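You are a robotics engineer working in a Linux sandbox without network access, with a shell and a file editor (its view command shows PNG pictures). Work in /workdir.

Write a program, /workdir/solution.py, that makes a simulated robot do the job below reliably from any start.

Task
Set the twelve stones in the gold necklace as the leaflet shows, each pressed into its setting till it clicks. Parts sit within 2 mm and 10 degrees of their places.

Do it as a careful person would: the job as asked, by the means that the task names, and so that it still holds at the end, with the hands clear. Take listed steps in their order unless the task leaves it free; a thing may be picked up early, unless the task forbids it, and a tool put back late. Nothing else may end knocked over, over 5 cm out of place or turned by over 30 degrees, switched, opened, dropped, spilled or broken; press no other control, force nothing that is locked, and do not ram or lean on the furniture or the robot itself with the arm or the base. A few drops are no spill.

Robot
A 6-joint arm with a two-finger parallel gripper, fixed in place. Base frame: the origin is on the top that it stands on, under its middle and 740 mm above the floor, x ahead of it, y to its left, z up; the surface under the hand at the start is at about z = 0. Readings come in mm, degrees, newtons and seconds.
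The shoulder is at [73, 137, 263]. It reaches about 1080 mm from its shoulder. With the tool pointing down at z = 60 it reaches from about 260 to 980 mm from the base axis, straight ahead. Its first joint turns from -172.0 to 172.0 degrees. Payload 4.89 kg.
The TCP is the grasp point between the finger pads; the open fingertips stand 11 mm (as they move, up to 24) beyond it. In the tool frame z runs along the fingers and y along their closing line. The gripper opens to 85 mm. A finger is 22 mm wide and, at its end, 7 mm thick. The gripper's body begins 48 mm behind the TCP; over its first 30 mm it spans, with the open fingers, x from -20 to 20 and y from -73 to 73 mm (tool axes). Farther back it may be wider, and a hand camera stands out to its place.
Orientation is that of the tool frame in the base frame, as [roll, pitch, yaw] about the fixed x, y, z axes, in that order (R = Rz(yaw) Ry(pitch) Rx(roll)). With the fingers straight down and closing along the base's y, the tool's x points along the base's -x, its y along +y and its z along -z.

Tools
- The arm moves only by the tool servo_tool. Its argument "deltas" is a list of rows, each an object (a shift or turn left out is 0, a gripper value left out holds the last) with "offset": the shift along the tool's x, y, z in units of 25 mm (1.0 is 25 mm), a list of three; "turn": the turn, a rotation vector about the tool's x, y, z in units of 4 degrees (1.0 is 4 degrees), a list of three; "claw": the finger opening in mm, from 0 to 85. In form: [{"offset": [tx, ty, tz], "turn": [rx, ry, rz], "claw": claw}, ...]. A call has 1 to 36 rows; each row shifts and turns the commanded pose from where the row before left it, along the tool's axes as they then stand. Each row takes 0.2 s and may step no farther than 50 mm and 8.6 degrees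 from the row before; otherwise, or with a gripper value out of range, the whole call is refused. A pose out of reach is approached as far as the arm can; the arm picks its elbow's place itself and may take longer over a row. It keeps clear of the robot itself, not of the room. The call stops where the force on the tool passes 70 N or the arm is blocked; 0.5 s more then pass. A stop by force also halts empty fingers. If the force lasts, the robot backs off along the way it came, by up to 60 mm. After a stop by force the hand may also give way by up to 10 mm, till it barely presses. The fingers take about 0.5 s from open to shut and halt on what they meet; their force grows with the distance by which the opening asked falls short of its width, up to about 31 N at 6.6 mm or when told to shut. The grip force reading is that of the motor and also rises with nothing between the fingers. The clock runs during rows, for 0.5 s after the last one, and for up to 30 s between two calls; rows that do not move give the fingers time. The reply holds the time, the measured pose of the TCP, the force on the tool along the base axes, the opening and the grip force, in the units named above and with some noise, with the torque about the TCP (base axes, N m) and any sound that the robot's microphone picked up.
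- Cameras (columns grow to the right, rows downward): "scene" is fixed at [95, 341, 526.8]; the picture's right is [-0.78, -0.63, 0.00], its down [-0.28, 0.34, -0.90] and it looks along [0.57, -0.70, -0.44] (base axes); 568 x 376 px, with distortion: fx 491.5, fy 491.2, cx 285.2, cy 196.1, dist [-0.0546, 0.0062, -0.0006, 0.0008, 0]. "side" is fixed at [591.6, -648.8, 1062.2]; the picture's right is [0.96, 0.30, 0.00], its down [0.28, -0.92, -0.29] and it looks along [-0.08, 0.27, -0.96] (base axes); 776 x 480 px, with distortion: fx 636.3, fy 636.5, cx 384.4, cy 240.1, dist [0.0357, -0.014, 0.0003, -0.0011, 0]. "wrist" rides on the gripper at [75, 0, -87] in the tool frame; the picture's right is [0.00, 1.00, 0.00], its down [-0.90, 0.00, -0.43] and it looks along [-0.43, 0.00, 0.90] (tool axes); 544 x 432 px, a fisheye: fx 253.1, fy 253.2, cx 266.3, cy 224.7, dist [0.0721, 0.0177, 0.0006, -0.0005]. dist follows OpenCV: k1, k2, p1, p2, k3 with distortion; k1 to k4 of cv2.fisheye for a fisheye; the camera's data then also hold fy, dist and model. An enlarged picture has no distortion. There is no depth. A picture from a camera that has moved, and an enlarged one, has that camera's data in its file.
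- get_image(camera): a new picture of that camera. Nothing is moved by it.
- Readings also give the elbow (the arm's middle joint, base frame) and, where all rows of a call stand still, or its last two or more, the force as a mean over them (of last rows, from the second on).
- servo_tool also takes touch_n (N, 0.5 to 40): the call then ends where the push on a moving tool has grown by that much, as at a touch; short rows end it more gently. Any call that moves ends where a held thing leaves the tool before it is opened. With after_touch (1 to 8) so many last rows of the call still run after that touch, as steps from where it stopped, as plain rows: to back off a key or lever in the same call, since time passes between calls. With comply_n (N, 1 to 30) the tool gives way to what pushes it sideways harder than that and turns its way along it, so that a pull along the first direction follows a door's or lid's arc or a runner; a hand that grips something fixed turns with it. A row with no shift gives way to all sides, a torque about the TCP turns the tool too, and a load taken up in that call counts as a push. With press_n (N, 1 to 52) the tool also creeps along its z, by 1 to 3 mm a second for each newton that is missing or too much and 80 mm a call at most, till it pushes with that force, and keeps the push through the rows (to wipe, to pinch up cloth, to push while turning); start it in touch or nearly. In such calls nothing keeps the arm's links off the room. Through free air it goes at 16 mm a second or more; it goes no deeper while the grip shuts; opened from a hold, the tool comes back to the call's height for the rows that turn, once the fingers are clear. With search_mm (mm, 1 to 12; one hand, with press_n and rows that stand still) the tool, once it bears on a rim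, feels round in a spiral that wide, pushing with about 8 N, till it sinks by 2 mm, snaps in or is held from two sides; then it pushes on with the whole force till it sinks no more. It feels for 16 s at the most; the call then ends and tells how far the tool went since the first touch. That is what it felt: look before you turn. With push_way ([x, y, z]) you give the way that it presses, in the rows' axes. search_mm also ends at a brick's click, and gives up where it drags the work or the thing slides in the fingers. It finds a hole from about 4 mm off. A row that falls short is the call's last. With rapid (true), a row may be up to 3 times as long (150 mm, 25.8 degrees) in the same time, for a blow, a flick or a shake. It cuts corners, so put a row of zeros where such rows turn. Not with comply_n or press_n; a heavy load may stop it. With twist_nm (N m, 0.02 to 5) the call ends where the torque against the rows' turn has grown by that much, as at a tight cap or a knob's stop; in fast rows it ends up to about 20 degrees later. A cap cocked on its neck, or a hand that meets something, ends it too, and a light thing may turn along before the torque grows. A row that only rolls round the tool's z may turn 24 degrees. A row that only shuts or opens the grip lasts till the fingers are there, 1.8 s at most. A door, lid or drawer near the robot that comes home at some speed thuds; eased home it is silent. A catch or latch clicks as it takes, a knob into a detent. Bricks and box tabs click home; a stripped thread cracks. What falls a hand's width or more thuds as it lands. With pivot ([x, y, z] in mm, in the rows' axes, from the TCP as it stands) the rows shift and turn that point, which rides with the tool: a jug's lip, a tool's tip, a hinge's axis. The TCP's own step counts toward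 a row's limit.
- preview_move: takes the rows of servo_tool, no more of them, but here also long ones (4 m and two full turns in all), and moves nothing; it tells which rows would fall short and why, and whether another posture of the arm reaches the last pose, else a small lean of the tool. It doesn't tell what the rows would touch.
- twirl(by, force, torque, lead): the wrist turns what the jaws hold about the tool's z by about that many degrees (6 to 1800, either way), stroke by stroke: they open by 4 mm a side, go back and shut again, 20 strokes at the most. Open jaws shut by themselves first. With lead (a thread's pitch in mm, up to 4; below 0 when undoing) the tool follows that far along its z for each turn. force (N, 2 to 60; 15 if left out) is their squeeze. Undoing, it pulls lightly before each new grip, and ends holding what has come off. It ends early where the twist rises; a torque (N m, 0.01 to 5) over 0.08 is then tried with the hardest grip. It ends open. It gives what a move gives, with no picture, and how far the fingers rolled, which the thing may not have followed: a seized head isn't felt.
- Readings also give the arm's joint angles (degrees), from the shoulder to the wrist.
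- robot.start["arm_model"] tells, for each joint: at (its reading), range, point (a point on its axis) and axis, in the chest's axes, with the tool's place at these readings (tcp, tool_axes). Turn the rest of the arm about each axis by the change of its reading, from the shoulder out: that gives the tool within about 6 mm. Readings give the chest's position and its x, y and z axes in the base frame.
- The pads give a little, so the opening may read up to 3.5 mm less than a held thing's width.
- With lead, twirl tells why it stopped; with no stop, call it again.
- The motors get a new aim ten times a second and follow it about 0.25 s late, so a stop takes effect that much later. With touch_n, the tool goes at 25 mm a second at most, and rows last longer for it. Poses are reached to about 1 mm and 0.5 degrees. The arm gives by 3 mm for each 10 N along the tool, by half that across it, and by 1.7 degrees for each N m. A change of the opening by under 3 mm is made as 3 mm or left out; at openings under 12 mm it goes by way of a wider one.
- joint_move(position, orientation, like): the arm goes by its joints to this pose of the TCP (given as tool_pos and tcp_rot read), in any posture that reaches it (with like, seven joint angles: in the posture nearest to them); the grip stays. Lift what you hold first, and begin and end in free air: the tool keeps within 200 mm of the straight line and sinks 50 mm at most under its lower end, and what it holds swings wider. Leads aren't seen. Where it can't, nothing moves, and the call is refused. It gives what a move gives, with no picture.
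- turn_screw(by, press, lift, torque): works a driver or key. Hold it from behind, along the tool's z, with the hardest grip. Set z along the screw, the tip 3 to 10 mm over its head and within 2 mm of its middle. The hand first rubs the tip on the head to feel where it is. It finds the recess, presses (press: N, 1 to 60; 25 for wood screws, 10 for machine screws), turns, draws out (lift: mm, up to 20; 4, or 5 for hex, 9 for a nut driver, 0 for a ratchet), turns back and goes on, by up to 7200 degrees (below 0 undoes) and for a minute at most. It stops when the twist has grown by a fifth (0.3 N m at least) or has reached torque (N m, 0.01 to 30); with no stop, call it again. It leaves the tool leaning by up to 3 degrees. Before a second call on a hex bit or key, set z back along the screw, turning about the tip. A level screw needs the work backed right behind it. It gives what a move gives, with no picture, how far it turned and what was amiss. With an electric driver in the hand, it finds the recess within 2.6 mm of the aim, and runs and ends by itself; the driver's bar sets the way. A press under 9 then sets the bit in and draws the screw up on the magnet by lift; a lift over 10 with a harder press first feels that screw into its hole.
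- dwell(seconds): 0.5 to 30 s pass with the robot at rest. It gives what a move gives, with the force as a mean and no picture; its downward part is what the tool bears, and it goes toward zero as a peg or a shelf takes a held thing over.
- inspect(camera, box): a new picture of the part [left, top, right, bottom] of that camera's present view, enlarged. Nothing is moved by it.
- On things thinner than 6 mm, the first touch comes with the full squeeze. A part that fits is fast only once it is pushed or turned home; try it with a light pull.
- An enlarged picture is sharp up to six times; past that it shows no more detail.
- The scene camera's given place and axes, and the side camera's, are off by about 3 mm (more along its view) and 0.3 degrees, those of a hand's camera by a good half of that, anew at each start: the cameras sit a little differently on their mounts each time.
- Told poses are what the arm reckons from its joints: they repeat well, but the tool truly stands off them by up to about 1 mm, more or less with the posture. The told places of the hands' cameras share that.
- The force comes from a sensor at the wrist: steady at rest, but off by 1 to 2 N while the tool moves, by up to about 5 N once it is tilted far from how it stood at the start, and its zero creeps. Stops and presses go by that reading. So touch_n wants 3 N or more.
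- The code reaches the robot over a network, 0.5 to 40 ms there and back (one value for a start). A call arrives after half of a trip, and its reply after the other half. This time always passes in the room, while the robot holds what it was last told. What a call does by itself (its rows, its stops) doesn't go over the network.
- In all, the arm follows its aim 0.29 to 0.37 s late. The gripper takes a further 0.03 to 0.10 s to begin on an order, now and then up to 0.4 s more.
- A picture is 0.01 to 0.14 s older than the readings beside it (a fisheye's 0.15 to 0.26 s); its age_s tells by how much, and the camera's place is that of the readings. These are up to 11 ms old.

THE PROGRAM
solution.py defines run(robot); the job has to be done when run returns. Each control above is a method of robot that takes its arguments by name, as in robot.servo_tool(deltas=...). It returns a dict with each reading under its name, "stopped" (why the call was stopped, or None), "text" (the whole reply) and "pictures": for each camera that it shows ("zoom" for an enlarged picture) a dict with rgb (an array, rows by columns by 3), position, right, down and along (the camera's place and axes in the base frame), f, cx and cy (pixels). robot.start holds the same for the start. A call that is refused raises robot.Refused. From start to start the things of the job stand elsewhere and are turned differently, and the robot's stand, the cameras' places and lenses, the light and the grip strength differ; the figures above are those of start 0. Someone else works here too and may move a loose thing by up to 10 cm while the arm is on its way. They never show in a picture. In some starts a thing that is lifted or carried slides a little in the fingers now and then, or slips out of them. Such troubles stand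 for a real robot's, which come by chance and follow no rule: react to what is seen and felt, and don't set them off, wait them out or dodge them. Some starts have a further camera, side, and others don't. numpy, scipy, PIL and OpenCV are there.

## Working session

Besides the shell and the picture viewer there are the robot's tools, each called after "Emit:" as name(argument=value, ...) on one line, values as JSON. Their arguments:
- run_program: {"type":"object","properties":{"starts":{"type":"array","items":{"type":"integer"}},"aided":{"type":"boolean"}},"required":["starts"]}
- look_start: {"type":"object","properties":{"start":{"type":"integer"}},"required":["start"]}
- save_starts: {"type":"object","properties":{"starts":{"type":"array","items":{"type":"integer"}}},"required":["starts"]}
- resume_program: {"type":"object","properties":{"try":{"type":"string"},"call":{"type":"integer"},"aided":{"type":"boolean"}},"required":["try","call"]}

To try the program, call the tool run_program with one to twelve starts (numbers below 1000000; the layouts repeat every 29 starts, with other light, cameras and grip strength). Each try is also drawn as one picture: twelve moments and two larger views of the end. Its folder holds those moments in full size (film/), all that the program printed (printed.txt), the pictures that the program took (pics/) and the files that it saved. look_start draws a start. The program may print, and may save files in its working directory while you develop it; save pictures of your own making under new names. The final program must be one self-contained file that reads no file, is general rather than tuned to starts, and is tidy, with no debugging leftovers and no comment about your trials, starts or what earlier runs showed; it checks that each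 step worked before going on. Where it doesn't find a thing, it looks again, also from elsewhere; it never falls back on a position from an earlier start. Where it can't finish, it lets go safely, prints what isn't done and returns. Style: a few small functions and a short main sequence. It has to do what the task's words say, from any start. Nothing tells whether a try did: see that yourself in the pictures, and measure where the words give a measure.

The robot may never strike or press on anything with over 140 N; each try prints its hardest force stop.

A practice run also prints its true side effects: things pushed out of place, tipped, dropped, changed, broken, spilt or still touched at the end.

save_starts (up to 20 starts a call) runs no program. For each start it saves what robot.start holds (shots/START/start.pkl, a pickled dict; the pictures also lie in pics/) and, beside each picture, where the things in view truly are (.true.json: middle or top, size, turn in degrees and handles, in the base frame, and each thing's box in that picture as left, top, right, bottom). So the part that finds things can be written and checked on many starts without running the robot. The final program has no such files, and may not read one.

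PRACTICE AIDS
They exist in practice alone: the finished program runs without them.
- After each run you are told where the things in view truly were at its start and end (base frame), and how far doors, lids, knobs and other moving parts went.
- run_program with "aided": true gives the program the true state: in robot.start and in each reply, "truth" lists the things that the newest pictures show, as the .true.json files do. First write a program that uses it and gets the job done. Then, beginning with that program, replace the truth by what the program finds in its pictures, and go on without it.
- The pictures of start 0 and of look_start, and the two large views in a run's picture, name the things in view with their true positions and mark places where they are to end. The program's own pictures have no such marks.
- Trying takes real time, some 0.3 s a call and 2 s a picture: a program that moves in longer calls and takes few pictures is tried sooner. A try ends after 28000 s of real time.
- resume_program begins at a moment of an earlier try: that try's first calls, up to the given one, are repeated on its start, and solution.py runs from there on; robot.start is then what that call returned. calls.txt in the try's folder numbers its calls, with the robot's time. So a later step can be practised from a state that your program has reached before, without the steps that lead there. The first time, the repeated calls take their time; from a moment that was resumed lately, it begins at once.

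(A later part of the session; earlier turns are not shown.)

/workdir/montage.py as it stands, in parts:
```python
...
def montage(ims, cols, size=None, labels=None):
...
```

```bash
cd /workdir; ls; ls dev runs; cat dev/core1.py
```

```text
dev
montage.py
pics
runs
shots
solution.py
start0
tmp
truth.py
dev:
a1.py
a2.py
a3.py
a4.py
core1.py
e1.py
e2.py
e3.py
e4.py
lib0.py
main1.py
slates.py

runs:
003_start3
004_start3
005_start3
006_start3
007_start22
008_start3
"""Set the twelve stones in the bib necklace, in the leaflet's order (mm, degrees, newtons)."""
from collections import namedtuple

import cv2
import numpy as np
from scipy.optimize import least_squares
from scipy.spatial.transform import Rotation

PLAN = [("red", 0, -33.9), ("blue", -37.7, -24.4), ("blue", 37.7, -24.4),
        ("green", -66.7, 1.6), ("green", 66.7, 1.6), ("white", -80.0, 38.2), ("white", 80.0, 38.2),
        ("orange", 0, -73.9), ("purple", -40.2, -67.0), ("purple", 40.2, -67.0), ("white", -75.9, -47.1), ("white", 75.9, -47.1)]
SETTINGS = np.array([place for _, *place in PLAN])
SLATE_HALF, SLATE_Z, FLOOR_Z = np.array([115, 107.5]), 15.5, 17.2
PARKING = (0, 35)
PANELS = [(-191, -79, 16, 107), (-61, 61, 23, 123), (79, 191, 14, 117), (-191, -79, 148, 239), (-55, 56, 148, 239), (80, 191, 148, 239)]
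TIP, GRIP_Z, CARRY_Z, HIGH_Z = 24.3, 28.5, 68, 300
WIDTH = dict(red=15, purple=15, blue=18, white=18, green=17, orange=17)
PERIOD = dict(red=180, purple=180, blue=1, white=1, green=90, orange=90)

Pose = namedtuple("Pose", "pos yaw lean")


class Trouble(Exception):
    pass


def wrap(angle, period=360):
    return (angle + period / 2) % period - period / 2


def spin(yaw):
    c, s = np.cos(np.radians(yaw)), np.sin(np.radians(yaw))
    return np.array([[c, -s, 0], [s, c, 0], [0, 0, 1]])


def tool_axes(yaw, lean):
    c, s = np.cos(np.radians(lean)), np.sin(np.radians(lean))
    return spin(yaw) @ np.array([[c, 0, -s], [0, -1, 0], [-s, 0, -c]])


def grid(*axes):
    return np.stack(np.meshgrid(*axes, indexing="ij"), -1)


def at_height(xy, z):
    xy = np.asarray(xy, float)[..., :2]
    return np.concatenate([xy, np.full_like(xy[..., :1], z)], -1)


class Frame:
    def __init__(self, x, y, yaw):
        self.origin, self.yaw, self.axes = np.array([x, y, 0.0]), yaw, spin(yaw)

    def to_base(self, points):
        return np.asarray(points, float) @ self.axes.T + self.origin

    def from_base(self, points):
        return (points - self.origin) @ self.axes


class View:
    def __init__(self, picture, mount=np.zeros(6)):
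        self.picture, self.rgb = picture, picture["rgb"]
        told = np.array([picture["right"], picture["down"], picture["along"]], float).T
        self.eye = picture["position"] + told @ mount[:3]
        self.axes = told @ Rotation.from_rotvec(mount[3:], degrees=True).as_matrix()
        self.f, self.centre = picture["f"], np.array([picture["cx"], picture["cy"]])

    def project(self, points):
        local = (points - self.eye) @ self.axes
        flat = local[..., :2] / np.maximum(local[..., 2:], 1e-3)
        if "dist" in self.picture:
            r = np.linalg.norm(flat, axis=-1, keepdims=True) + 1e-9
            t = np.arctan(r) if self.picture["model"] == "fisheye" else r
            k1, k2 = self.picture["dist"][:2]
            flat = flat / r * np.where(t < 1.5, t * (1 + k1 * t**2 + k2 * t**4), 10)
        return self.centre + self.f * flat

    def on_plane(self, pixel, z):
        ray = self.axes @ np.append((pixel - self.centre) / self.f, 1)
        return self.eye + ray * (z - self.eye[2]) / ray[2]

    def sample(self, points):
        pixels = self.project(points).astype(np.float32)
        return cv2.remap(self.rgb, pixels[..., 0], pixels[..., 1], cv2.INTER_LINEAR, borderValue=(128, 128, 128))


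def home_yaw(pos):
    x, y = pos[0] - 60, pos[1]
    return 180 + np.degrees(np.arctan2(y, x) - np.arcsin(133 / max(np.hypot(x, y), 200)))


def reachable(pose):
    x, _, z = tool_axes(pose.yaw, pose.lean).T
    wrist = pose.pos - 242.4 * z
    out = -spin(home_yaw(wrist))[:, 0]
    link = np.cross(z, np.cross([0, 0, 1], out))
    link /= np.linalg.norm(link)
    span = wrist - 99.7 * link - (60, 0, 263)
    return 170 < np.hypot(span @ out, span[2]) < 808 and x @ link < 0.93


class Hand:
    def __init__(self, robot):
        self.robot, self.mount = robot, np.zeros(6)
        self.read(robot.start)
        self.aim_pos, self.aim_axes = self.pos, self.axes
        self.pose = Pose(self.pos, robot.start["tcp_rot"][2], 0)
        self.lens, self.lens_pos, self.lens_axes = View(robot.start["pictures"]["wrist"]), self.pos, self.axes

    def read(self, reply):
        self.reply = reply
        self.pos = np.array(reply["tool_pos"], float)
        self.axes = Rotation.from_euler("xyz", reply["tcp_rot"], degrees=True).as_matrix()

    def send(self, rows, **limits):
        self.read(self.robot.servo_tool(deltas=rows, **limits))
        if self.reply["stopped"] or limits:
            self.aim_pos = np.append(self.aim_pos[:2], self.pos[2])
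        if np.linalg.norm(self.aim_pos - self.pos) > 3 or np.abs(self.aim_axes - self.axes).max() > 0.03:
            self.aim_pos, self.aim_axes = self.pos, self.axes
        self.pose = self.pose._replace(pos=self.aim_pos)
        return not self.reply["stopped"]

    def move(self, pos, yaw=None, lean=None, claw=None, step=40.0, **limits):
        start, pos = self.pose, np.array(pos, float)
        yaw, lean = start.yaw if yaw is None else yaw, start.lean if lean is None else lean
        yaws = [home_yaw(p) + wrap(y - home_yaw(p)) for p, y in ((start.pos, start.yaw), (pos, yaw))]
        count = int(max(np.linalg.norm(pos - start.pos) / step, np.hypot(yaws[1] - yaws[0], lean - start.lean) / 7.5)) + 1
        rows = []
        for *place, y, l in np.linspace([*start.pos, yaws[0], start.lean], [*pos, yaws[1], lean], count + 1)[1:]:
            axes = tool_axes(y, l)
            turn = Rotation.from_matrix(self.aim_axes.T @ axes).as_rotvec(degrees=True)
            rows.append({"offset": ((place - self.aim_pos) @ self.aim_axes / 25).tolist(), "turn": (turn / 4).tolist()})
            self.aim_pos, self.aim_axes = np.array(place), axes
            if claw is not None:
                rows[-1]["claw"] = claw
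            self.pose = Pose(self.aim_pos, y, l)
            if len(rows) == 35 and not self.send(rows, **limits):
                return False
            rows = rows[len(rows) // 35 * 35:]
        return self.send(rows + [{"offset": [0, 0, 0]}], **limits)

    def grip(self, claw):
        self.send([{"claw": claw}, {"claw": claw}])
        return self.reply["grip_width"]

    def look(self, point, half):
        middle = self.lens.project(self.lens_pos + self.lens_axes @ ((point - self.pos) @ self.axes))
        middle = np.clip(middle, half, np.array(self.lens.rgb.shape[1::-1]) - half)
        box = [int(v) for v in (*(middle - half), *(middle + half))]
        self.seen = self.robot.inspect(camera="wrist", box=box)
        return View(self.seen["pictures"]["zoom"], self.mount)


def hsv(rgb):
    h, s, v = cv2.split(cv2.cvtColor(rgb.astype(np.float32) / 255, cv2.COLOR_RGB2HSV))
    return h, s, v


def disc(size):
    return cv2.getStructuringElement(cv2.MORPH_ELLIPSE, (size, size))


def spot_slate(view):
    ground = at_height(grid(*[np.arange(-1100, 1100, 5.0)] * 2), FLOOR_Z)
    h, s, v = hsv(view.sample(ground))
    gold = (h > 26) & (h < 70) & (s > 0.33)
    dark = (v < 0.7 * np.median(view.rgb) / 255) & ~gold
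    patch, best = at_height(grid(*[np.arange(-160, 161, 5.0)] * 2), 0), (0, None)
    for yaw in range(0, 360, 6):
        local = (patch @ spin(yaw))[..., :2]
        gap = np.linalg.norm(local[:, :, None] - SETTINGS, axis=-1).min(-1)
        bib, rest = (m / m.sum() for m in (gap < 18, (gap > 30) & (np.abs(local) < SLATE_HALF - 3).all(-1)))
        score = cv2.filter2D(np.float32(gold), -1, bib - rest) + 0.3 * cv2.filter2D(np.float32(dark), -1, rest)
        if score.max() > best[0]:
            best = score.max(), Frame(*ground.reshape(-1, 3)[score.argmax(), :2], yaw)
    return best


def find_floors(view, slate):
    ground = slate.to_base(at_height(grid(*[np.arange(-110, 110, 0.25)] * 2), FLOOR_Z))
    top = cv2.GaussianBlur(view.sample(ground), (0, 0), 1)
    h, s, _ = hsv(top)
    red = top[..., 0]
    floor = (red < 0.7 * cv2.morphologyEx(red, cv2.MORPH_CLOSE, np.ones((77, 77)))) & (h > 20) & (h < 75) & (s > 0.3)
    count, labels, stats, _ = cv2.connectedComponentsWithStats(cv2.morphologyEx(np.uint8(floor), cv2.MORPH_OPEN, disc(25)))
    found = {}
    for label in range(1, count):
        if 135 < stats[label, cv2.CC_STAT_AREA] / 16 < 195:
            middle = ground[labels == label].mean(0)
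            gaps = np.linalg.norm(slate.from_base(middle)[:2] - SETTINGS, axis=1)
            if gaps.min() < 15:
                found[gaps.argmin()] = middle
    return found


def survey_pose(point):
    yaw = home_yaw(point)
    for lean in range(0, 41, 5):
        axes = tool_axes(yaw, lean)
        ray, eye = axes @ (-0.17, 0, 0.985), axes @ (75, 0, -87)
        pose = Pose(point - ray * (point[2] - HIGH_Z - eye[2]) / ray[2] - eye, yaw, lean)
        if reachable(pose):
            break
    return pose


def look_down(hand, point):
    if hand.pos[2] < HIGH_Z - 5:
        hand.move(at_height(hand.pose.pos, HIGH_Z), claw=85)
    hand.move(*survey_pose(point))
    return hand.look(point, 135)


def measure_slate(hand, slate):
    sightings = []
    for z, turn in ((230, 0), (170, -55), (190, 55)):
        middle = slate.to_base((0, -15, FLOOR_Z))
        yaw = slate.yaw - 90 + turn
        hand.move(at_height(middle - 28 * spin(yaw)[:, 0], z), yaw, 0)
        view = hand.look(middle, 105)
        floors = find_floors(view, slate)
        sightings += [(view.picture, SETTINGS[k], view.project(p)) for k, p in floors.items()]
        if len(floors) < 8:
            return None

    def misfit(x):
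        errors = [View(picture, x[3:]).project(Frame(*x[:3]).to_base((*place, FLOOR_Z))) - pixel for picture, place, pixel in sightings]
        return np.concatenate([*errors, x[3:6] / 3, x[6:] / 0.4])

    fit = least_squares(misfit, [*slate.origin[:2], slate.yaw, 0, 0, 0, 0, 0, 0], loss="soft_l1")
    hand.mount = fit.x[3:]
    print("cal", len(sightings), fit.x.round(2), fit.fun.std().round(2))
    return Frame(*fit.x[:3])


def find_leaflet(hand, slate):
    hand.move(slate.to_base((0, 20, 340)), slate.yaw - 90, 25)
    view = View(hand.robot.get_image(camera="wrist")["pictures"]["wrist"], hand.mount)
    rims = []
    for grow in (-6, 5):
        ring = [np.linspace(a, b, 4, endpoint=False) for l, r, lo, hi in PANELS[:3]
                for corners in [np.array([(l - grow, lo - grow), (r + grow, lo - grow), (r + grow, hi + grow), (l - grow, hi + grow)])]
                for a, b in zip(corners, np.roll(corners, 1, 0))]
        rims.append(np.concatenate(ring) @ np.array([(1, 0, 0), (0, 0.5, 0.866)]))
    best = np.array([0, 170, 0])
    for spread, steps in (((150, 66, 24), (51, 23, 21)), ((6, 6, 2.4), (9, 9, 9))):
        trials = best + grid(*[np.linspace(-s, s, n) for s, n in zip(spread, steps)]).reshape(-1, 3)
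        points = slate.to_base([Frame(*trial).to_base(np.concatenate(rims)) for trial in trials])
        inner, outer = np.split(view.sample(points).mean(-1), 2, axis=1)
        contrast = np.minimum(outer - inner, 70).mean(1)
        best = trials[contrast.argmax()]
    print("leaflet", best, contrast.max())
    return Frame(*slate.to_base((*best[:2], 0))[:2], slate.yaw + best[2])


def hand_balls(opening):
    side = [(x, opening / 2 + 3.5, 20.5, 4.5) for x in (-8, 0, 8)] + [
        (0, opening / 2 + 3, 5, 12), (0, opening / 2 + 13, -20, 17), (0, 42, -45, 19), (0, 50, -68, 22)]
    middle = [(0, 0, -68, 35), (0, 0, -110, 42), (0, 0, -170, 44), (0, 0, -240, 62), (81, 0, -96, 23), (-43, 0, -95, 28)]
    return np.array(side + [(x, -y, z, r) for x, y, z, r in side] + middle)


def clearance(pose, opening, slate, leaflet, others):
    balls = hand_balls(opening)
    centres, radii = pose.pos + balls[:, :3] @ tool_axes(pose.yaw, pose.lean).T, balls[:, 3]
    a, b, z = leaflet.from_base(centres).T
    board = np.linalg.norm(np.maximum([np.abs(a) - 210, 0.5 * z - 0.866 * b, z - 265], 0), axis=0) - 6
    gaps = [board, np.linalg.norm(np.maximum(np.abs(slate.from_base(centres)) - (*SLATE_HALF, SLATE_Z), 0), axis=1)]
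    for other in others:
        gaps.append(np.hypot(np.maximum(np.linalg.norm(centres[:, :2] - other[:2], axis=1) - 11.5, 0), np.maximum(z - other[2] - 14, 0)))
    return (np.min(gaps, axis=0) - radii).min()


def grasp_pose(place, yaw, lean):
    s, c = np.sin(np.radians(abs(lean))), np.cos(np.radians(lean))
    if not lean:
        return Pose(place + (0, 0, GRIP_Z), yaw, 0)
    corner = place + spin(yaw) @ (np.sign(lean) * 11 * max(c - 2 * s, 0.2), 0, 1.5)
    return Pose(corner - tool_axes(yaw, lean) @ (np.sign(lean) * 11, 0, TIP), yaw, lean)


def front_of(pose, slate):
    u, v, z = slate.from_base(pose.pos)
    return pose._replace(pos=slate.to_base((u, min(v, 60), z)))


def plan_grasp(kind, place, stone_yaw, slate, leaflet, others):
    options = []
    for turn in np.arange(-180, 180, 5):
        for lean in range(0, 46, 5):
            skew = wrap(turn, PERIOD[kind])
            yaw = stone_yaw + turn
            if abs(skew) <= 25 or abs(skew) >= 85:
                cost = abs(wrap(yaw - slate.yaw + 90)) / 10 + (30 if lean or skew else 0) + lean + min(abs(skew), 30) / 2
                options.append((cost, yaw, lean, skew))
    best = (np.inf, None, None, None)
    for cost, yaw, lean, skew in sorted(options):
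        if cost > best[0]:
            break
        grasp = grasp_pose(place, yaw, lean)
        hover = grasp._replace(pos=at_height(grasp.pos, CARRY_Z))
        front = front_of(hover, slate)
        opening = WIDTH[kind] + 10 + (8 if skew else 0)
        if all(map(reachable, (grasp, hover, front))):
            way = [grasp, *(hover._replace(pos=p) for p in np.linspace(hover.pos, front.pos, 4))]
            room = min(clearance(pose, opening, slate, leaflet, others) for pose in way)
            cost += 10 * max(4 - room, 0) + 100 * max(-room, 0)
            if cost < best[0]:
                best = cost, grasp, opening, bool(lean or skew)
    return best


def travel(hand, slate, goal, claw=None):
    here, gate = front_of(hand.pose, slate), front_of(goal, slate)
    for pose in (here, gate, goal):
        if np.linalg.norm(pose.pos - hand.pose.pos) > 0.01 or pose is gate:
            if not hand.move(*pose, claw=claw):
                raise Trouble("the arm was stopped on its way")
```

```bash
cd /workdir; cat dev/main1.py; cat truth.py montage.py; ls runs/008_start3; cat runs/008_start3/printed.txt | head -80
```

```text
import pickle
LOG = []
TRUTH = {}
def kind_of(t):
    return next((k for k in WIDTH if k in t["name"]), None) if ("stone" in t["name"] or "button" in t["name"]) else None
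def log(hand, tag, view, **kw):
    p = dict(view.picture); p["rgb"] = cv2.imencode(".png", p["rgb"])[1]
    LOG.append(dict(tag=tag, pic=p, pos=hand.pos, axes=hand.axes, mount=hand.mount, width=hand.reply["grip_width"], truth=hand.seen.get("truth"), **kw))
def say(hand, *a):
    r = hand.reply
    print(*a, "| t", r["time"], "err", (hand.pos - hand.pose.pos).round(1), "z", r["tool_pos"][2], "F", r["contact_force"], "w", r["grip_width"], r["grasp_force"], (r["stopped"] or "")[:90], r.get("heard", ""), [k for k in r if "reach" in k])
def stones_in(truth):
    return [(kind_of(t), at_height(t["centre"], t["foot_top_z"][0]), t["yaw"] - 90, t["tilt"]) for t in truth if kind_of(t)]

def run(robot):
    try:
        work(robot)
    finally:
        pickle.dump(LOG, open("log.pkl", "wb"))

def work(robot):
    hand = Hand(robot)
    score, slate = max((spot_slate(View(p)) for p in robot.start["pictures"].values()), key=lambda s: s[0])
    view = look_down(hand, slate.to_base((0, 0, 0))); log(hand, "slate", view)
    score, slate = spot_slate(view)
    look = hand.look
    def look2(*a):
        v = look(*a); log(hand, "cal", v); return v
    hand.look = look2
    slate = measure_slate(hand, slate)
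    hand.look = look
    leaflet = find_leaflet(hand, slate)
    LOG.append(dict(tag="frames", slate=(*slate.origin[:2], slate.yaw), leaflet=(*leaflet.origin[:2], leaflet.yaw), start={k: robot.start[k] for k in ("tool_pos", "truth")}))
    stones = {}
    for u, v in ((280, 120), (280, -190), (0, -230), (-280, -190), (-280, 120)):
        view = look_down(hand, slate.to_base((u, v, 0))); log(hand, "survey", view); say(hand, "survey", hand.pose.lean)
        for s in stones_in(hand.seen["truth"]): stones[tuple(s[1][:2])] = s
    stones = list(stones.values())
    print(len(stones), "stones")
    hand.move(slate.to_base((-100, -60, HIGH_Z)), slate.yaw - 90, 0)
    for n, (kind, *uv) in enumerate(PLAN):
        seat = slate.to_base((*uv, FLOOR_Z))
        mine = [s for s in stones if s[0] == kind]
        if not mine: print("no", kind); continue
        stone = min(mine, key=lambda s: np.linalg.norm(s[1] - seat)); stones = [s for s in stones if s is not stone]
        for attempt in range(4):
            cost, grasp, opening, park = plan_grasp(kind, stone[1], stone[2], slate, leaflet, [s[1] for s in stones]) if stone[1][2] < 5 else (0, grasp_pose(stone[1], stone[2] + wrap(slate.yaw - 90 - stone[2], PERIOD[kind]) - wrap(0), 0), WIDTH[kind] + 10, False)
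            print("==", n, kind, slate.from_base(stone[1]).round(), "cost", round(cost), "turn", round(wrap(grasp.yaw - slate.yaw + 90)), "lean", grasp.lean, park)
            travel(hand, slate, grasp._replace(pos=at_height(grasp.pos, CARRY_Z)), opening)
            view = hand.look(stone[1] + (0, 0, 6), 60); log(hand, "close", view, kind=kind, place=stone[1])
            now = min((s for s in stones_in(hand.seen["truth"]) if s[0] == kind), key=lambda s: np.linalg.norm(s[1] - stone[1]), default=None)
            if now is None or np.linalg.norm(now[1] - stone[1]) > 3:
                print("MOVED", now)
                travel(hand, slate, front_of(hand.pose, slate))
                view = look_down(hand, stone[1]); log(hand, "survey", view)
                stone = min((s for s in stones_in(hand.seen["truth"]) if s[0] == kind and s[1][2] < 16.5 and all(np.linalg.norm(s[1] - o[1]) > 3 for o in stones)), key=lambda s: np.linalg.norm(s[1] - stone[1]))
                hand.move(slate.to_base((-100, -60, HIGH_Z)), slate.yaw - 90, 0)
                continue
            hand.move(grasp.pos, step=5, touch_n=6); say(hand, "down")
            hand.grip(0); say(hand, "grip")
            view = hand.look(stone[1] + (0, 0, 6), 45); log(hand, "grip", view, kind=kind)
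            held = (stone[1] - hand.pos) @ hand.axes
            hand.move(at_height(grasp.pos, CARRY_Z), step=20); say(hand, "lift")
            if park:
                spot = slate.to_base((*PARKING, SLATE_Z))
                drop = grasp_pose(spot, slate.yaw - 160, grasp.lean)
                travel(hand, slate, drop._replace(pos=at_height(drop.pos, CARRY_Z + 10))); say(hand, "carry")
                view = hand.look(hand.pos + hand.axes @ held, 45); log(hand, "heldlean", view, kind=kind)
                hand.move(drop.pos - (0, 0, 3), step=3, touch_n=4); say(hand, "parked")
                hand.grip(opening)
                hand.move(at_height(drop.pos, CARRY_Z + 10))
                view = hand.look(spot, 60); log(hand, "parked", view, kind=kind)
                stone = min((s for s in stones_in(hand.seen["truth"]) if s[0] == kind), key=lambda s: np.linalg.norm(s[1] - spot)); print(stone)
                stone = (kind, at_height(stone[1], SLATE_Z), stone[2])
                continue
            above = seat - tool_axes(slate.yaw - 90, 0) @ held
            travel(hand, slate, Pose(at_height(above + slate.axes[:, 1] * 10, CARRY_Z), slate.yaw - 90, 0)); say(hand, "carry")
            view = hand.look(hand.pos + hand.axes @ (5, 0, 24), 48); log(hand, "held", view, kind=kind, n=n)
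            fl = find_floors(view, slate); print("floor", {int(k): ((p - slate.to_base((*SETTINGS[k], FLOOR_Z))) @ slate.axes).round(2) for k, p in fl.items()})
            t = min(stones_in(hand.seen["truth"]), key=lambda s: np.linalg.norm(s[1] - hand.pos), default=None)
            if hand.reply["grip_width"] < 8:
                print("LOST")
                view = look_down(hand, seat); log(hand, "survey", view); print(stones_in(hand.seen["truth"]))
                break
            now = (t[1] - hand.pos) @ hand.axes; print("held", held.round(1), now.round(1), "tilt", t[3], "yaw", wrap(t[2] - slate.yaw + 90, PERIOD[kind]))
            if np.abs(now - held).max() > 1.5: above = seat - tool_axes(slate.yaw - 90, 0) @ now; print("SLID")
            hand.move(above + (0, 0, 8))
            hand.move(above - (0, 0, 1), step=2, touch_n=5); say(hand, "touch", (hand.pos - above).round(1))
            for force in (20, 35, 50):
                hand.send([{"offset": [0, 0, 0]}] * 4, press_n=force); say(hand, "press", force, (hand.pos - above).round(1))
                if hand.reply.get("heard"): break
            hand.move(hand.pos + (0, 0, 0.5), claw=WIDTH[kind] + 10); say(hand, "open")
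            hand.move(at_height(hand.pose.pos, CARRY_Z)); say(hand, "up")
            break
    view = look_down(hand, slate.to_base((0, 0, 0))); log(hand, "end", view)
    for s in stones_in(hand.seen["truth"]): print(s[0], slate.from_base(s[1]).round(1), wrap(s[2] - slate.yaw + 90).round(), s[3])
import json,glob,pickle,numpy as np
def things(i):
    T={}
    for f in glob.glob(f'shots/{i}/pics/*.true.json'):
        for t in json.load(open(f))['things']:
            T[(t['name'],tuple(t['centre']))]=t
    return list(T.values())
def stones(i): return [t for t in things(i) if 'stone' in t['name'] or 'button' in t['name']]
def start(i): return pickle.load(open(f'shots/{i}/start.pkl','rb'))
_S={0:(636,-325),1:(636,-255),2:(636,-325),3:(636,-255),4:(707,-325),5:(325,707),6:(636,-325),7:(270,-630),8:(270,-630),9:(707,-325),10:(707,-325),11:(636,-325),12:(672,-290),13:(707,-325),14:(707,-396),15:(601,-290),16:(636,-255),17:(636,-255),18:(672,-290),19:(255,636),20:(672,-290),21:(636,-325),22:(636,-255),23:(707,-325),24:(636,-255),25:(636,-325),26:(636,-325),27:(636,-255),28:(672,-290)}
def slate(i):
    i%=29; return np.array(_S[i],float),{5:45,19:45,7:-90,8:-90}.get(i,-45)
def turn2(a): c,s=np.cos(np.radians(a)),np.sin(np.radians(a)); return np.array([[c,-s],[s,c]])
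import cv2, numpy as np
def montage(ims, cols, size=None, labels=None):
    if size is None: size=(ims[0].shape[1], ims[0].shape[0])
    out=[]
    for i,im in enumerate(ims):
        if im.ndim==2: im=cv2.cvtColor(im,cv2.COLOR_GRAY2BGR)
        s=min(size[0]/im.shape[1], size[1]/im.shape[0])
        r=cv2.resize(im,(max(1,int(im.shape[1]*s)),max(1,int(im.shape[0]*s))),interpolation=cv2.INTER_AREA if s<1 else cv2.INTER_CUBIC)
        c=np.zeros((size[1],size[0],3),np.uint8); c[:r.shape[0],:r.shape[1]]=r
        if labels: cv2.putText(c,str(labels[i]),(3,14),0,0.5,(0,0,0),3); cv2.putText(c,str(labels[i]),(3,14),0,0.5,(0,255,255),1)
        out.append(c)
    while len(out)%cols: out.append(np.zeros_like(out[0]))
    return np.vstack([np.hstack(out[i:i+cols]) for i in range(0,len(out),cols)])
calls.txt
film
film.png
log.pkl
pics
printed.txt
solution.py
cal 36 [ 6.3562e+02 -2.5473e+02  3.1484e+02 -7.6000e-01 -1.2100e+00 -7.2000e-01
 -2.5000e-01  1.4000e-01  7.0000e-02] 0.26
leaflet [ 16.5 161.   -5.4] 70.0
survey 10.0 | t 23.3 err [-0.8  0.8 -1.5] z 298.5 F [-0.4, -0.3, 0.3] w 85.2 0.0   []
survey 5.0 | t 25.8 err [-0.4  0.6 -0.7] z 299.3 F [0.5, 0.1, 0.3] w 85.2 0.1   []
survey 0.0 | t 28.1 err [-1.2  1.7 -1.7] z 298.3 F [0.4, -0.3, 0.2] w 85.2 0.1   []
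survey 0.0 | t 30.5 err [ 0.2  1.5 -2.2] z 297.8 F [0.0, -0.3, 0.1] w 85.2 0.0   []
survey 0.0 | t 33.0 err [ 0.   1.5 -1.9] z 298.1 F [-0.3, -0.4, -0.1] w 85.2 0.1   []
12 stones
== 0 red [-189.   77.    0.] cost 4 turn -41 lean 0 False
down | t 41.2 err [0.  0.5 0. ] z 27.6 F [0.0, 0.0, 0.7] w 25.2 0.0   []
grip | t 42.8 err [0.  0.5 0. ] z 27.6 F [-0.2, 0.0, 0.6] w 14.8 41.7   []
lift | t 44.3 err [ 0.1  0.8 -0.1] z 67.9 F [-0.7, -0.5, -0.6] w 14.8 41.5   []
carry | t 47.4 err [-0.7  0.1 -0.1] z 67.9 F [-0.5, 0.5, 0.0] w 14.8 42.1   []
floor {0: array([ 0.36,  0.65, -0.  ])}
held [ 0.  -0.5 27.6] [ 0.4 -0.9 27.9] tilt 0 yaw 0.16333193404329904
touch [0.7 0.3 1.4] | t 50.3 err [0.7 0.3 0. ] z 46.2 F [0.8, -0.3, 1.1] w 14.8 41.5 stopped in row 6: the force on the tool changed by as much as was asked; the commanded pos  []
press 20 [0.9 0.3 0.3] | t 51.8 err [0.9 0.3 0. ] z 45.1 F [-3.4, 3.4, 17.9] w 14.8 41.3  snap []
open | t 52.8 err [0. 0. 0.] z 41.0 F [-1.2, -1.6, 7.9] w 25.2 0.0   []
up | t 53.8 err [ 0.3  1.  -2.6] z 65.4 F [-0.2, 0.2, -0.6] w 25.2 0.0   []
== 1 blue [150. 111.   0.] cost 0 turn 2 lean 0 False
down | t 59.3 err [0.3 0.9 0. ] z 26.9 F [-0.2, -0.4, 0.6] w 28.4 0.1   []
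grip | t 60.6 err [0.3 0.9 0.1] z 27.0 F [-0.4, -0.4, 0.6] w 18.0 41.5   []
lift | t 62.0 err [0.4 0.8 0.1] z 68.1 F [-0.4, -0.3, -0.7] w 18.0 41.7   []
carry | t 65.3 err [-0.5  0.6 -0.9] z 67.1 F [0.3, -0.6, 0.1] w 18.0 41.6   []
floor {1: array([ 1.05,  0.24, -0.  ])}
held [ 0.9 -0.4 27. ] [ 0.  -0.4 27.1] tilt 0 yaw 0.16333193404329904
touch [0.2 0.5 4.1] | t 67.8 err [0.2 0.5 0. ] z 48.3 F [0.2, -0.4, -0.3] w 18.0 41.7 stopped in row 4: the force on the tool changed by as much as was asked; the commanded pos  []
press 20 [ 0.1 -0.2  0.5] | t 69.3 err [ 0.1 -0.2  0. ] z 44.7 F [-4.3, 0.0, 18.1] w 18.0 41.4  snap []
open | t 70.7 err [0. 0. 0.] z 40.8 F [-2.1, -0.4, 9.0] w 28.4 0.3   []
up | t 71.7 err [-0.2  0.2 -2.6] z 65.4 F [-0.2, 0.0, -0.5] w 28.4 0.0   []
== 2 blue [ 158. -161.    0.] cost 0 turn 0 lean 0 False
down | t 76.2 err [-0.5  0.4  0. ] z 26.2 F [-0.6, -0.2, 0.4] w 28.4 0.1   []
grip | t 77.4 err [-0.4  0.3  0.2] z 26.4 F [-0.5, -0.6, 0.2] w 18.0 41.8   []
lift | t 78.9 err [-0.4  0.7 -0.1] z 67.9 F [-0.1, -0.3, -0.7] w 18.0 41.7   []
carry | t 80.7 err [-0.4  0.2  0.3] z 68.3 F [-0.3, -0.6, -0.1] w 18.0 42.3   []
floor {2: array([ 0.68,  0.04, -0.  ])}
held [ 0.  -0.5 26.4] [-0.5 -0.4 26.3] tilt 0 yaw 0.16333193404329904
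touch [-0.1  0.2  1.3] | t 83.7 err [-0.1  0.2  0. ] z 44.9 F [-0.2, -0.5, 0.7] w 18.0 41.5 stopped in row 6: the force on the tool changed by as much as was asked; the commanded pos  []
press 20 [ 0.4 -0.1  1. ] | t 85.1 err [ 0.4 -0.1  0. ] z 44.6 F [-5.5, 3.4, 19.4] w 18.0 42.0   []
press 35 [ 0.2 -0.3  0.8] | t 86.5 err [ 0.2 -0.3  0. ] z 44.4 F [-9.2, 6.7, 32.5] w 18.0 41.8  snap []
open | t 88.6 err [-0.7  1.  -2.7] z 42.2 F [-9.7, 7.2, 28.3] w 26.4 8.5   []
up | t 90.2 err [0. 0. 0.] z 53.5 F [-0.2, 0.0, -0.5] w 28.0 0.1   []
== 3 green [-230.  -33.    0.] cost 2 turn -20 lean 0 False
down | t 94.9 err [0.4 1.  0. ] z 30.7 F [-0.3, -0.2, 0.1] w 28.0 0.0   []
grip | t 96.1 err [0.4 1.  0.1] z 30.8 F [-0.2, -0.2, 0.9] w 16.8 42.1   []
lift | t 97.4 err [0.7 0.9 0.1] z 68.1 F [-0.5, -0.1, -0.5] w 16.8 41.4   []
carry | t 99.2 err [ 0.5  0.2 -0.8] z 67.2 F [-0.8, 0.1, 0.1] w 16.8 41.6   []
floor {3: array([ 0.7 ,  0.04, -0.  ])}
held [ 0.7 -0.8 30.8] [ 1.  -0.8 30.2] tilt 0 yaw 0.16333193404329904
touch [ 1.1 -0.2  1.6] | t 102.0 err [ 1.1 -0.2  0. ] z 49.6 F [-0.2, 0.0, 1.6] w 16.8 42.0 stopped in row 5: the force on the tool changed by as much as was asked; the commanded pos  []
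press 20 [ 1.  -0.4  0. ] | t 103.4 err [ 1.  -0.4  0. ] z 48.0 F [-1.5, 0.1, 17.8] w 16.8 42.2  snap []
open | t 104.5 err [0. 0. 0.] z 41.1 F [0.2, 0.1, 0.8] w 26.8 0.0   []
up | t 105.5 err [0.8 0.2 0. ] z 68.0 F [0.0, -0.2, -0.9] w 26.8 0.0   []
== 4 green [ 159. -214.    0.] cost 2 turn -24 lean 0 False
down | t 112.1 err [-0.2 -0.1  0. ] z 28.4 F [-0.1, -0.2, -0.2] w 26.8 0.0   []
grip | t 113.3 err [-0.2 -0.1  0. ] z 28.4 F [-0.2, 0.1, 0.2] w 16.8 41.7   []
lift | t 114.6 err [0.4 0.3 0. ] z 68.0 F [-0.5, -0.1, -0.8] w 16.8 42.1   []
carry | t 116.8 err [0.2 0.9 0. ] z 68.0 F [-0.5, -0.8, -0.1] w 16.8 41.6   []
floor {4: array([-0.06, -0.04, -0.  ])}
held [-0.2 -0.1 28.4] [ 0.5 -0.8 28. ] tilt 0 yaw 0.16333193404329904
touch [0.2 0.4 1.5] | t 119.7 err [0.2 0.4 0. ] z 47.1 F [-0.3, 0.1, 1.2] w 16.8 41.5 stopped in row 6: the force on the tool changed by as much as was asked; the commanded pos  []
press 20 [0.2 0.3 1.3] | t 121.1 err [0.2 0.3 0. ] z 46.9 F [-6.3, 3.6, 18.6] w 16.8 42.3   []
press 35 [ 0.   0.9 -1.2] | t 122.5 err [0.  0.9 0. ] z 44.4 F [-11.2, 7.1, 34.5] w 16.8 42.2  snap []
open | t 124.2 err [0. 0. 0.] z 41.4 F [-10.5, 5.2, 25.8] w 28.4 8.2   []
up | t 125.2 err [0. 0. 0.] z 56.4 F [-0.4, -0.2, -0.4] w 25.6 0.0   []
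== 5 white [-144. -103.    0.] cost 3 turn -27 lean 0 False
down | t 129.7 err [ 0.4 -0.5  0. ] z 29.0 F [-0.1, 0.0, 0.1] w 28.8 0.0   []
grip | t 130.9 err [ 0.4 -0.4  0.1] z 29.1 F [-0.4, -0.6, 0.8] w 17.6 42.1   []
lift | t 132.2 err [ 0.4 -0.1  0.4] z 68.4 F [-0.1, 0.0, -0.4] w 17.6 42.0   []
carry | t 134.0 err [1.  0.3 0.1] z 68.1 F [-0.9, -0.8, 0.1] w 17.6 41.9   []
floor {5: array([ 0.75, -0.74, -0.  ])}
held [ 0.2  0.7 29.1] [ 0.7 -0.6 29.1] tilt 0 yaw 0.16333193404329904
touch [-0.2  0.3  1.4] | t 136.9 err [-0.2  0.3  0. ] z 47.7 F [-0.6, -0.1, 1.0] w 17.6 41.8 stopped in row 6: the force on the tool changed by as much as was asked; the commanded pos  []
press 20 [-0.3  0.4  1. ] | t 138.3 err [-0.3  0.4  0. ] z 47.3 F [-6.3, 3.2, 19.5] w 17.6 42.2   []
press 35 [-0.3  0.9 -1.7] | t 139.8 err [-0.3  0.9  0. ] z 44.6 F [-9.9, 4.8, 33.3] w 17.6 42.0  snap []
open | t 141.4 err [0. 0. 0.] z 41.0 F [-8.2, 4.1, 24.3] w 30.4 7.7   []
up | t 142.3 err [ 0.3 -0.4  0. ] z 58.8 F [0.1, -0.1, -0.4] w 28.4 0.1 stopped in row 2: the held thing left the tool; the commanded pose is now the measured one  []
== 6 white [235.  15.   0.] cost 0 turn 1 lean 0 False
down | t 147.2 err [-0.2 -0.3  0. ] z 30.7 F [-0.4, -0.1, 0.5] w 28.4 0.0   []
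```

View /workdir/runs/008_start3/film.png

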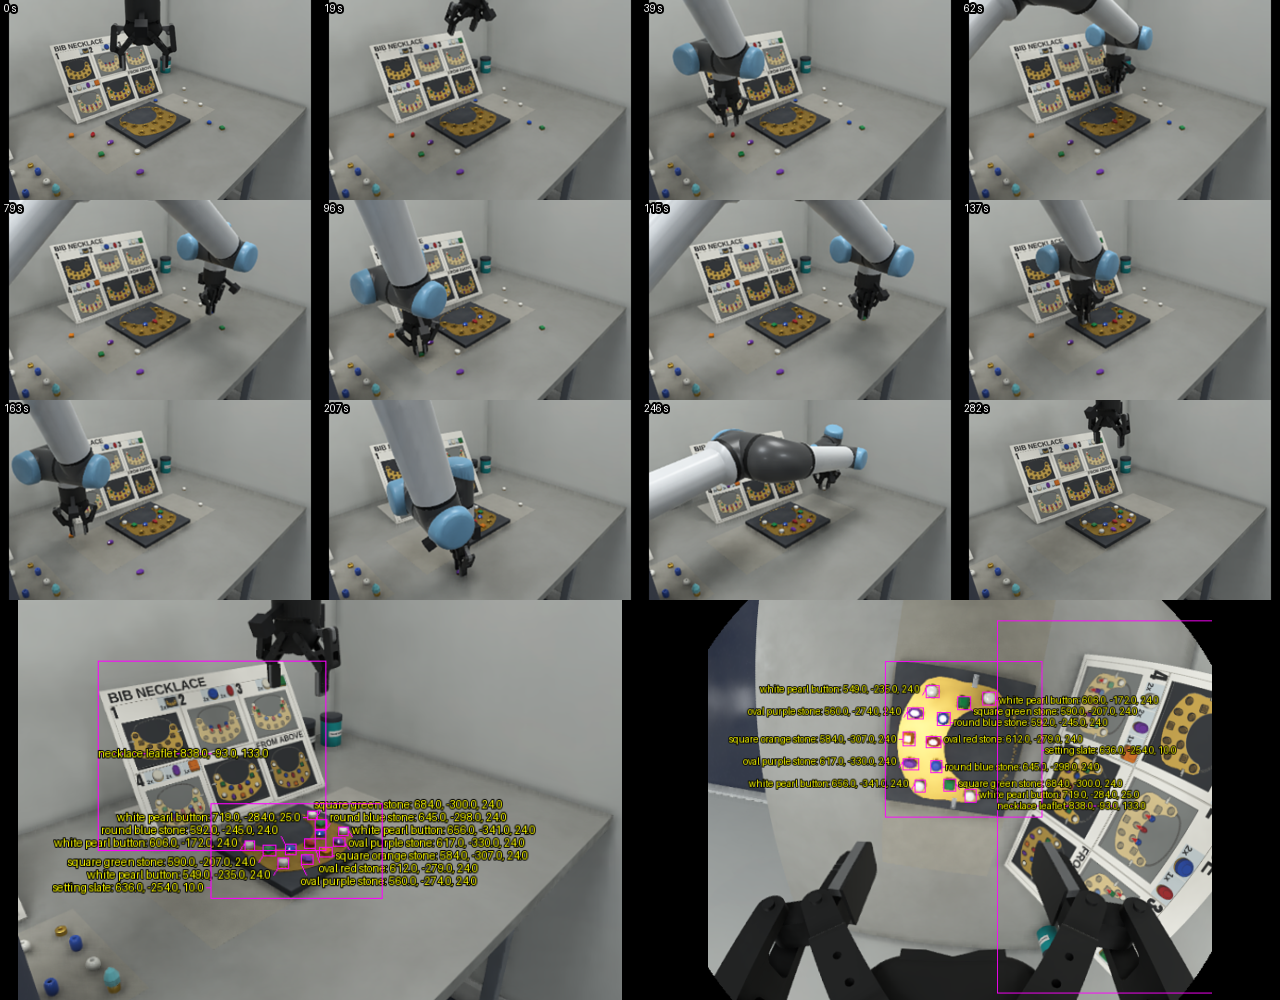

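```bash
cd /workdir; cat > dev/showlog.py <<'EOF'
import sys,pickle,cv2,numpy as np
sys.path.insert(0,'/workdir')
from montage import montage
def load(path):
    L=pickle.load(open(path,'rb'))
    for e in L:
        if 'pic' in e: e['pic']['rgb']=cv2.imdecode(e['pic']['rgb'],1)
    return L
if __name__=='__main__':
    L=load(sys.argv[1]); tags=sys.argv[2].split(','); size=int(sys.argv[3]); cols=int(sys.argv[4])
    E=[(i,e) for i,e in enumerate(L) if e['tag'] in tags]
    if len(sys.argv)>5: E=E[int(sys.argv[5]):int(sys.argv[6])]
    cv2.imwrite('tmp/m.png',montage([e['pic']['rgb'][...,::-1] for i,e in E],cols,(size,size),[f"{i} {e['tag']}" for i,e in E]))
EOF
python3 dev/showlog.py runs/008_start3/log.pkl close,grip,held 330 6 0 24; sed -n 80,200p runs/008_start3/printed.txt | cut -c1-220 | tail -30
```

```text
== 11 white [335. 106.   0.] cost 53 turn -35 lean 20 True
down | t 246.5 err [-0.   0.1  0. ] z 27.8 F [-0.7, -1.0, 1.2] w 28.4 0.0   []
grip | t 247.7 err [-0.   0.1  0. ] z 27.8 F [-0.6, -1.0, 1.5] w 18.0 41.6   []
lift | t 249.2 err [0.3 0.  0. ] z 68.0 F [-0.8, -0.9, 0.3] w 18.0 42.1   []
carry | t 253.0 err [-0.4  0.4 -0.1] z 77.9 F [-0.3, -1.0, 0.5] w 18.0 41.8   []
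parked | t 256.4 err [0.5 0.  0. ] z 44.3 F [-0.8, -0.7, 2.2] w 18.0 42.2 stopped in row 14: the force on the tool changed by as much as was asked; the commanded po  []
('white', array([ 661., -230.,   16.]), -70.0, 0)
== 11 white [ 0. 35. 16.] cost 0 turn 65 lean 0 False
down | t 265.2 err [ 0.2 -0.3  0. ] z 44.2 F [-0.2, 0.0, 0.7] w 28.0 0.1   []
grip | t 266.4 err [ 0.2 -0.3  0.1] z 44.3 F [-0.4, 0.4, 0.6] w 18.0 41.7   []
lift | t 267.7 err [ 0.   0.1 -0.3] z 67.7 F [-0.3, 0.0, -0.2] w 18.0 41.9   []
carry | t 270.3 err [0.  0.6 0.6] z 68.6 F [-0.6, 0.2, -0.2] w 18.0 41.8   []
floor {11: array([ 0.32,  0.5 , -0.  ])}
held [-0.3  0.2 28.8] [-1.1 -0.4 28.6] tilt 0 yaw 0.16333193404329904
touch [-0.2  0.2  1.1] | t 273.3 err [-0.2  0.2  0. ] z 47.1 F [-0.5, -0.2, 1.3] w 18.0 41.5 stopped in row 6: the force on the tool changed by as much as was asked; the commanded pos  []
press 20 [-0.7  0.9 -0.3] | t 274.7 err [-0.7  0.9  0. ] z 45.7 F [-6.8, 4.1, 19.9] w 18.0 41.4  snap []
open | t 275.5 err [ 0.7 -0.6  0. ] z 40.8 F [-0.7, -0.8, 1.5] w 28.4 0.0 stopped in row 2: the force on the tool passed its limit at 70 N (the readings are from af  []
up | t 276.6 err [ 0.4 -0.6  0.4] z 68.4 F [0.3, 0.2, -0.4] w 28.4 0.1   []
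white [-79.6  37.3  18. ] -167.0 0
green [-66.    1.3  18. ] 0.0 0
blue [-37.7 -24.1  18. ] 90.0 0
red [  0.6 -33.9  18. ] 0.0 0
blue [ 37.3 -23.9  18. ] 110.0 0
green [66.2  2.4 18. ] -180.0 0
white [-75.1 -47.5  18. ] -120.0 0
white [79.5 38.5 19. ] 147.0 0
purple [ 40.2 -66.3  18. ] 0.0 0
orange [  0.7 -73.5  18. ] 0.0 0
purple [-39.7 -67.2  18. ] -180.0 0
white [ 75.5 -46.4  18. ] 0.0 0
```

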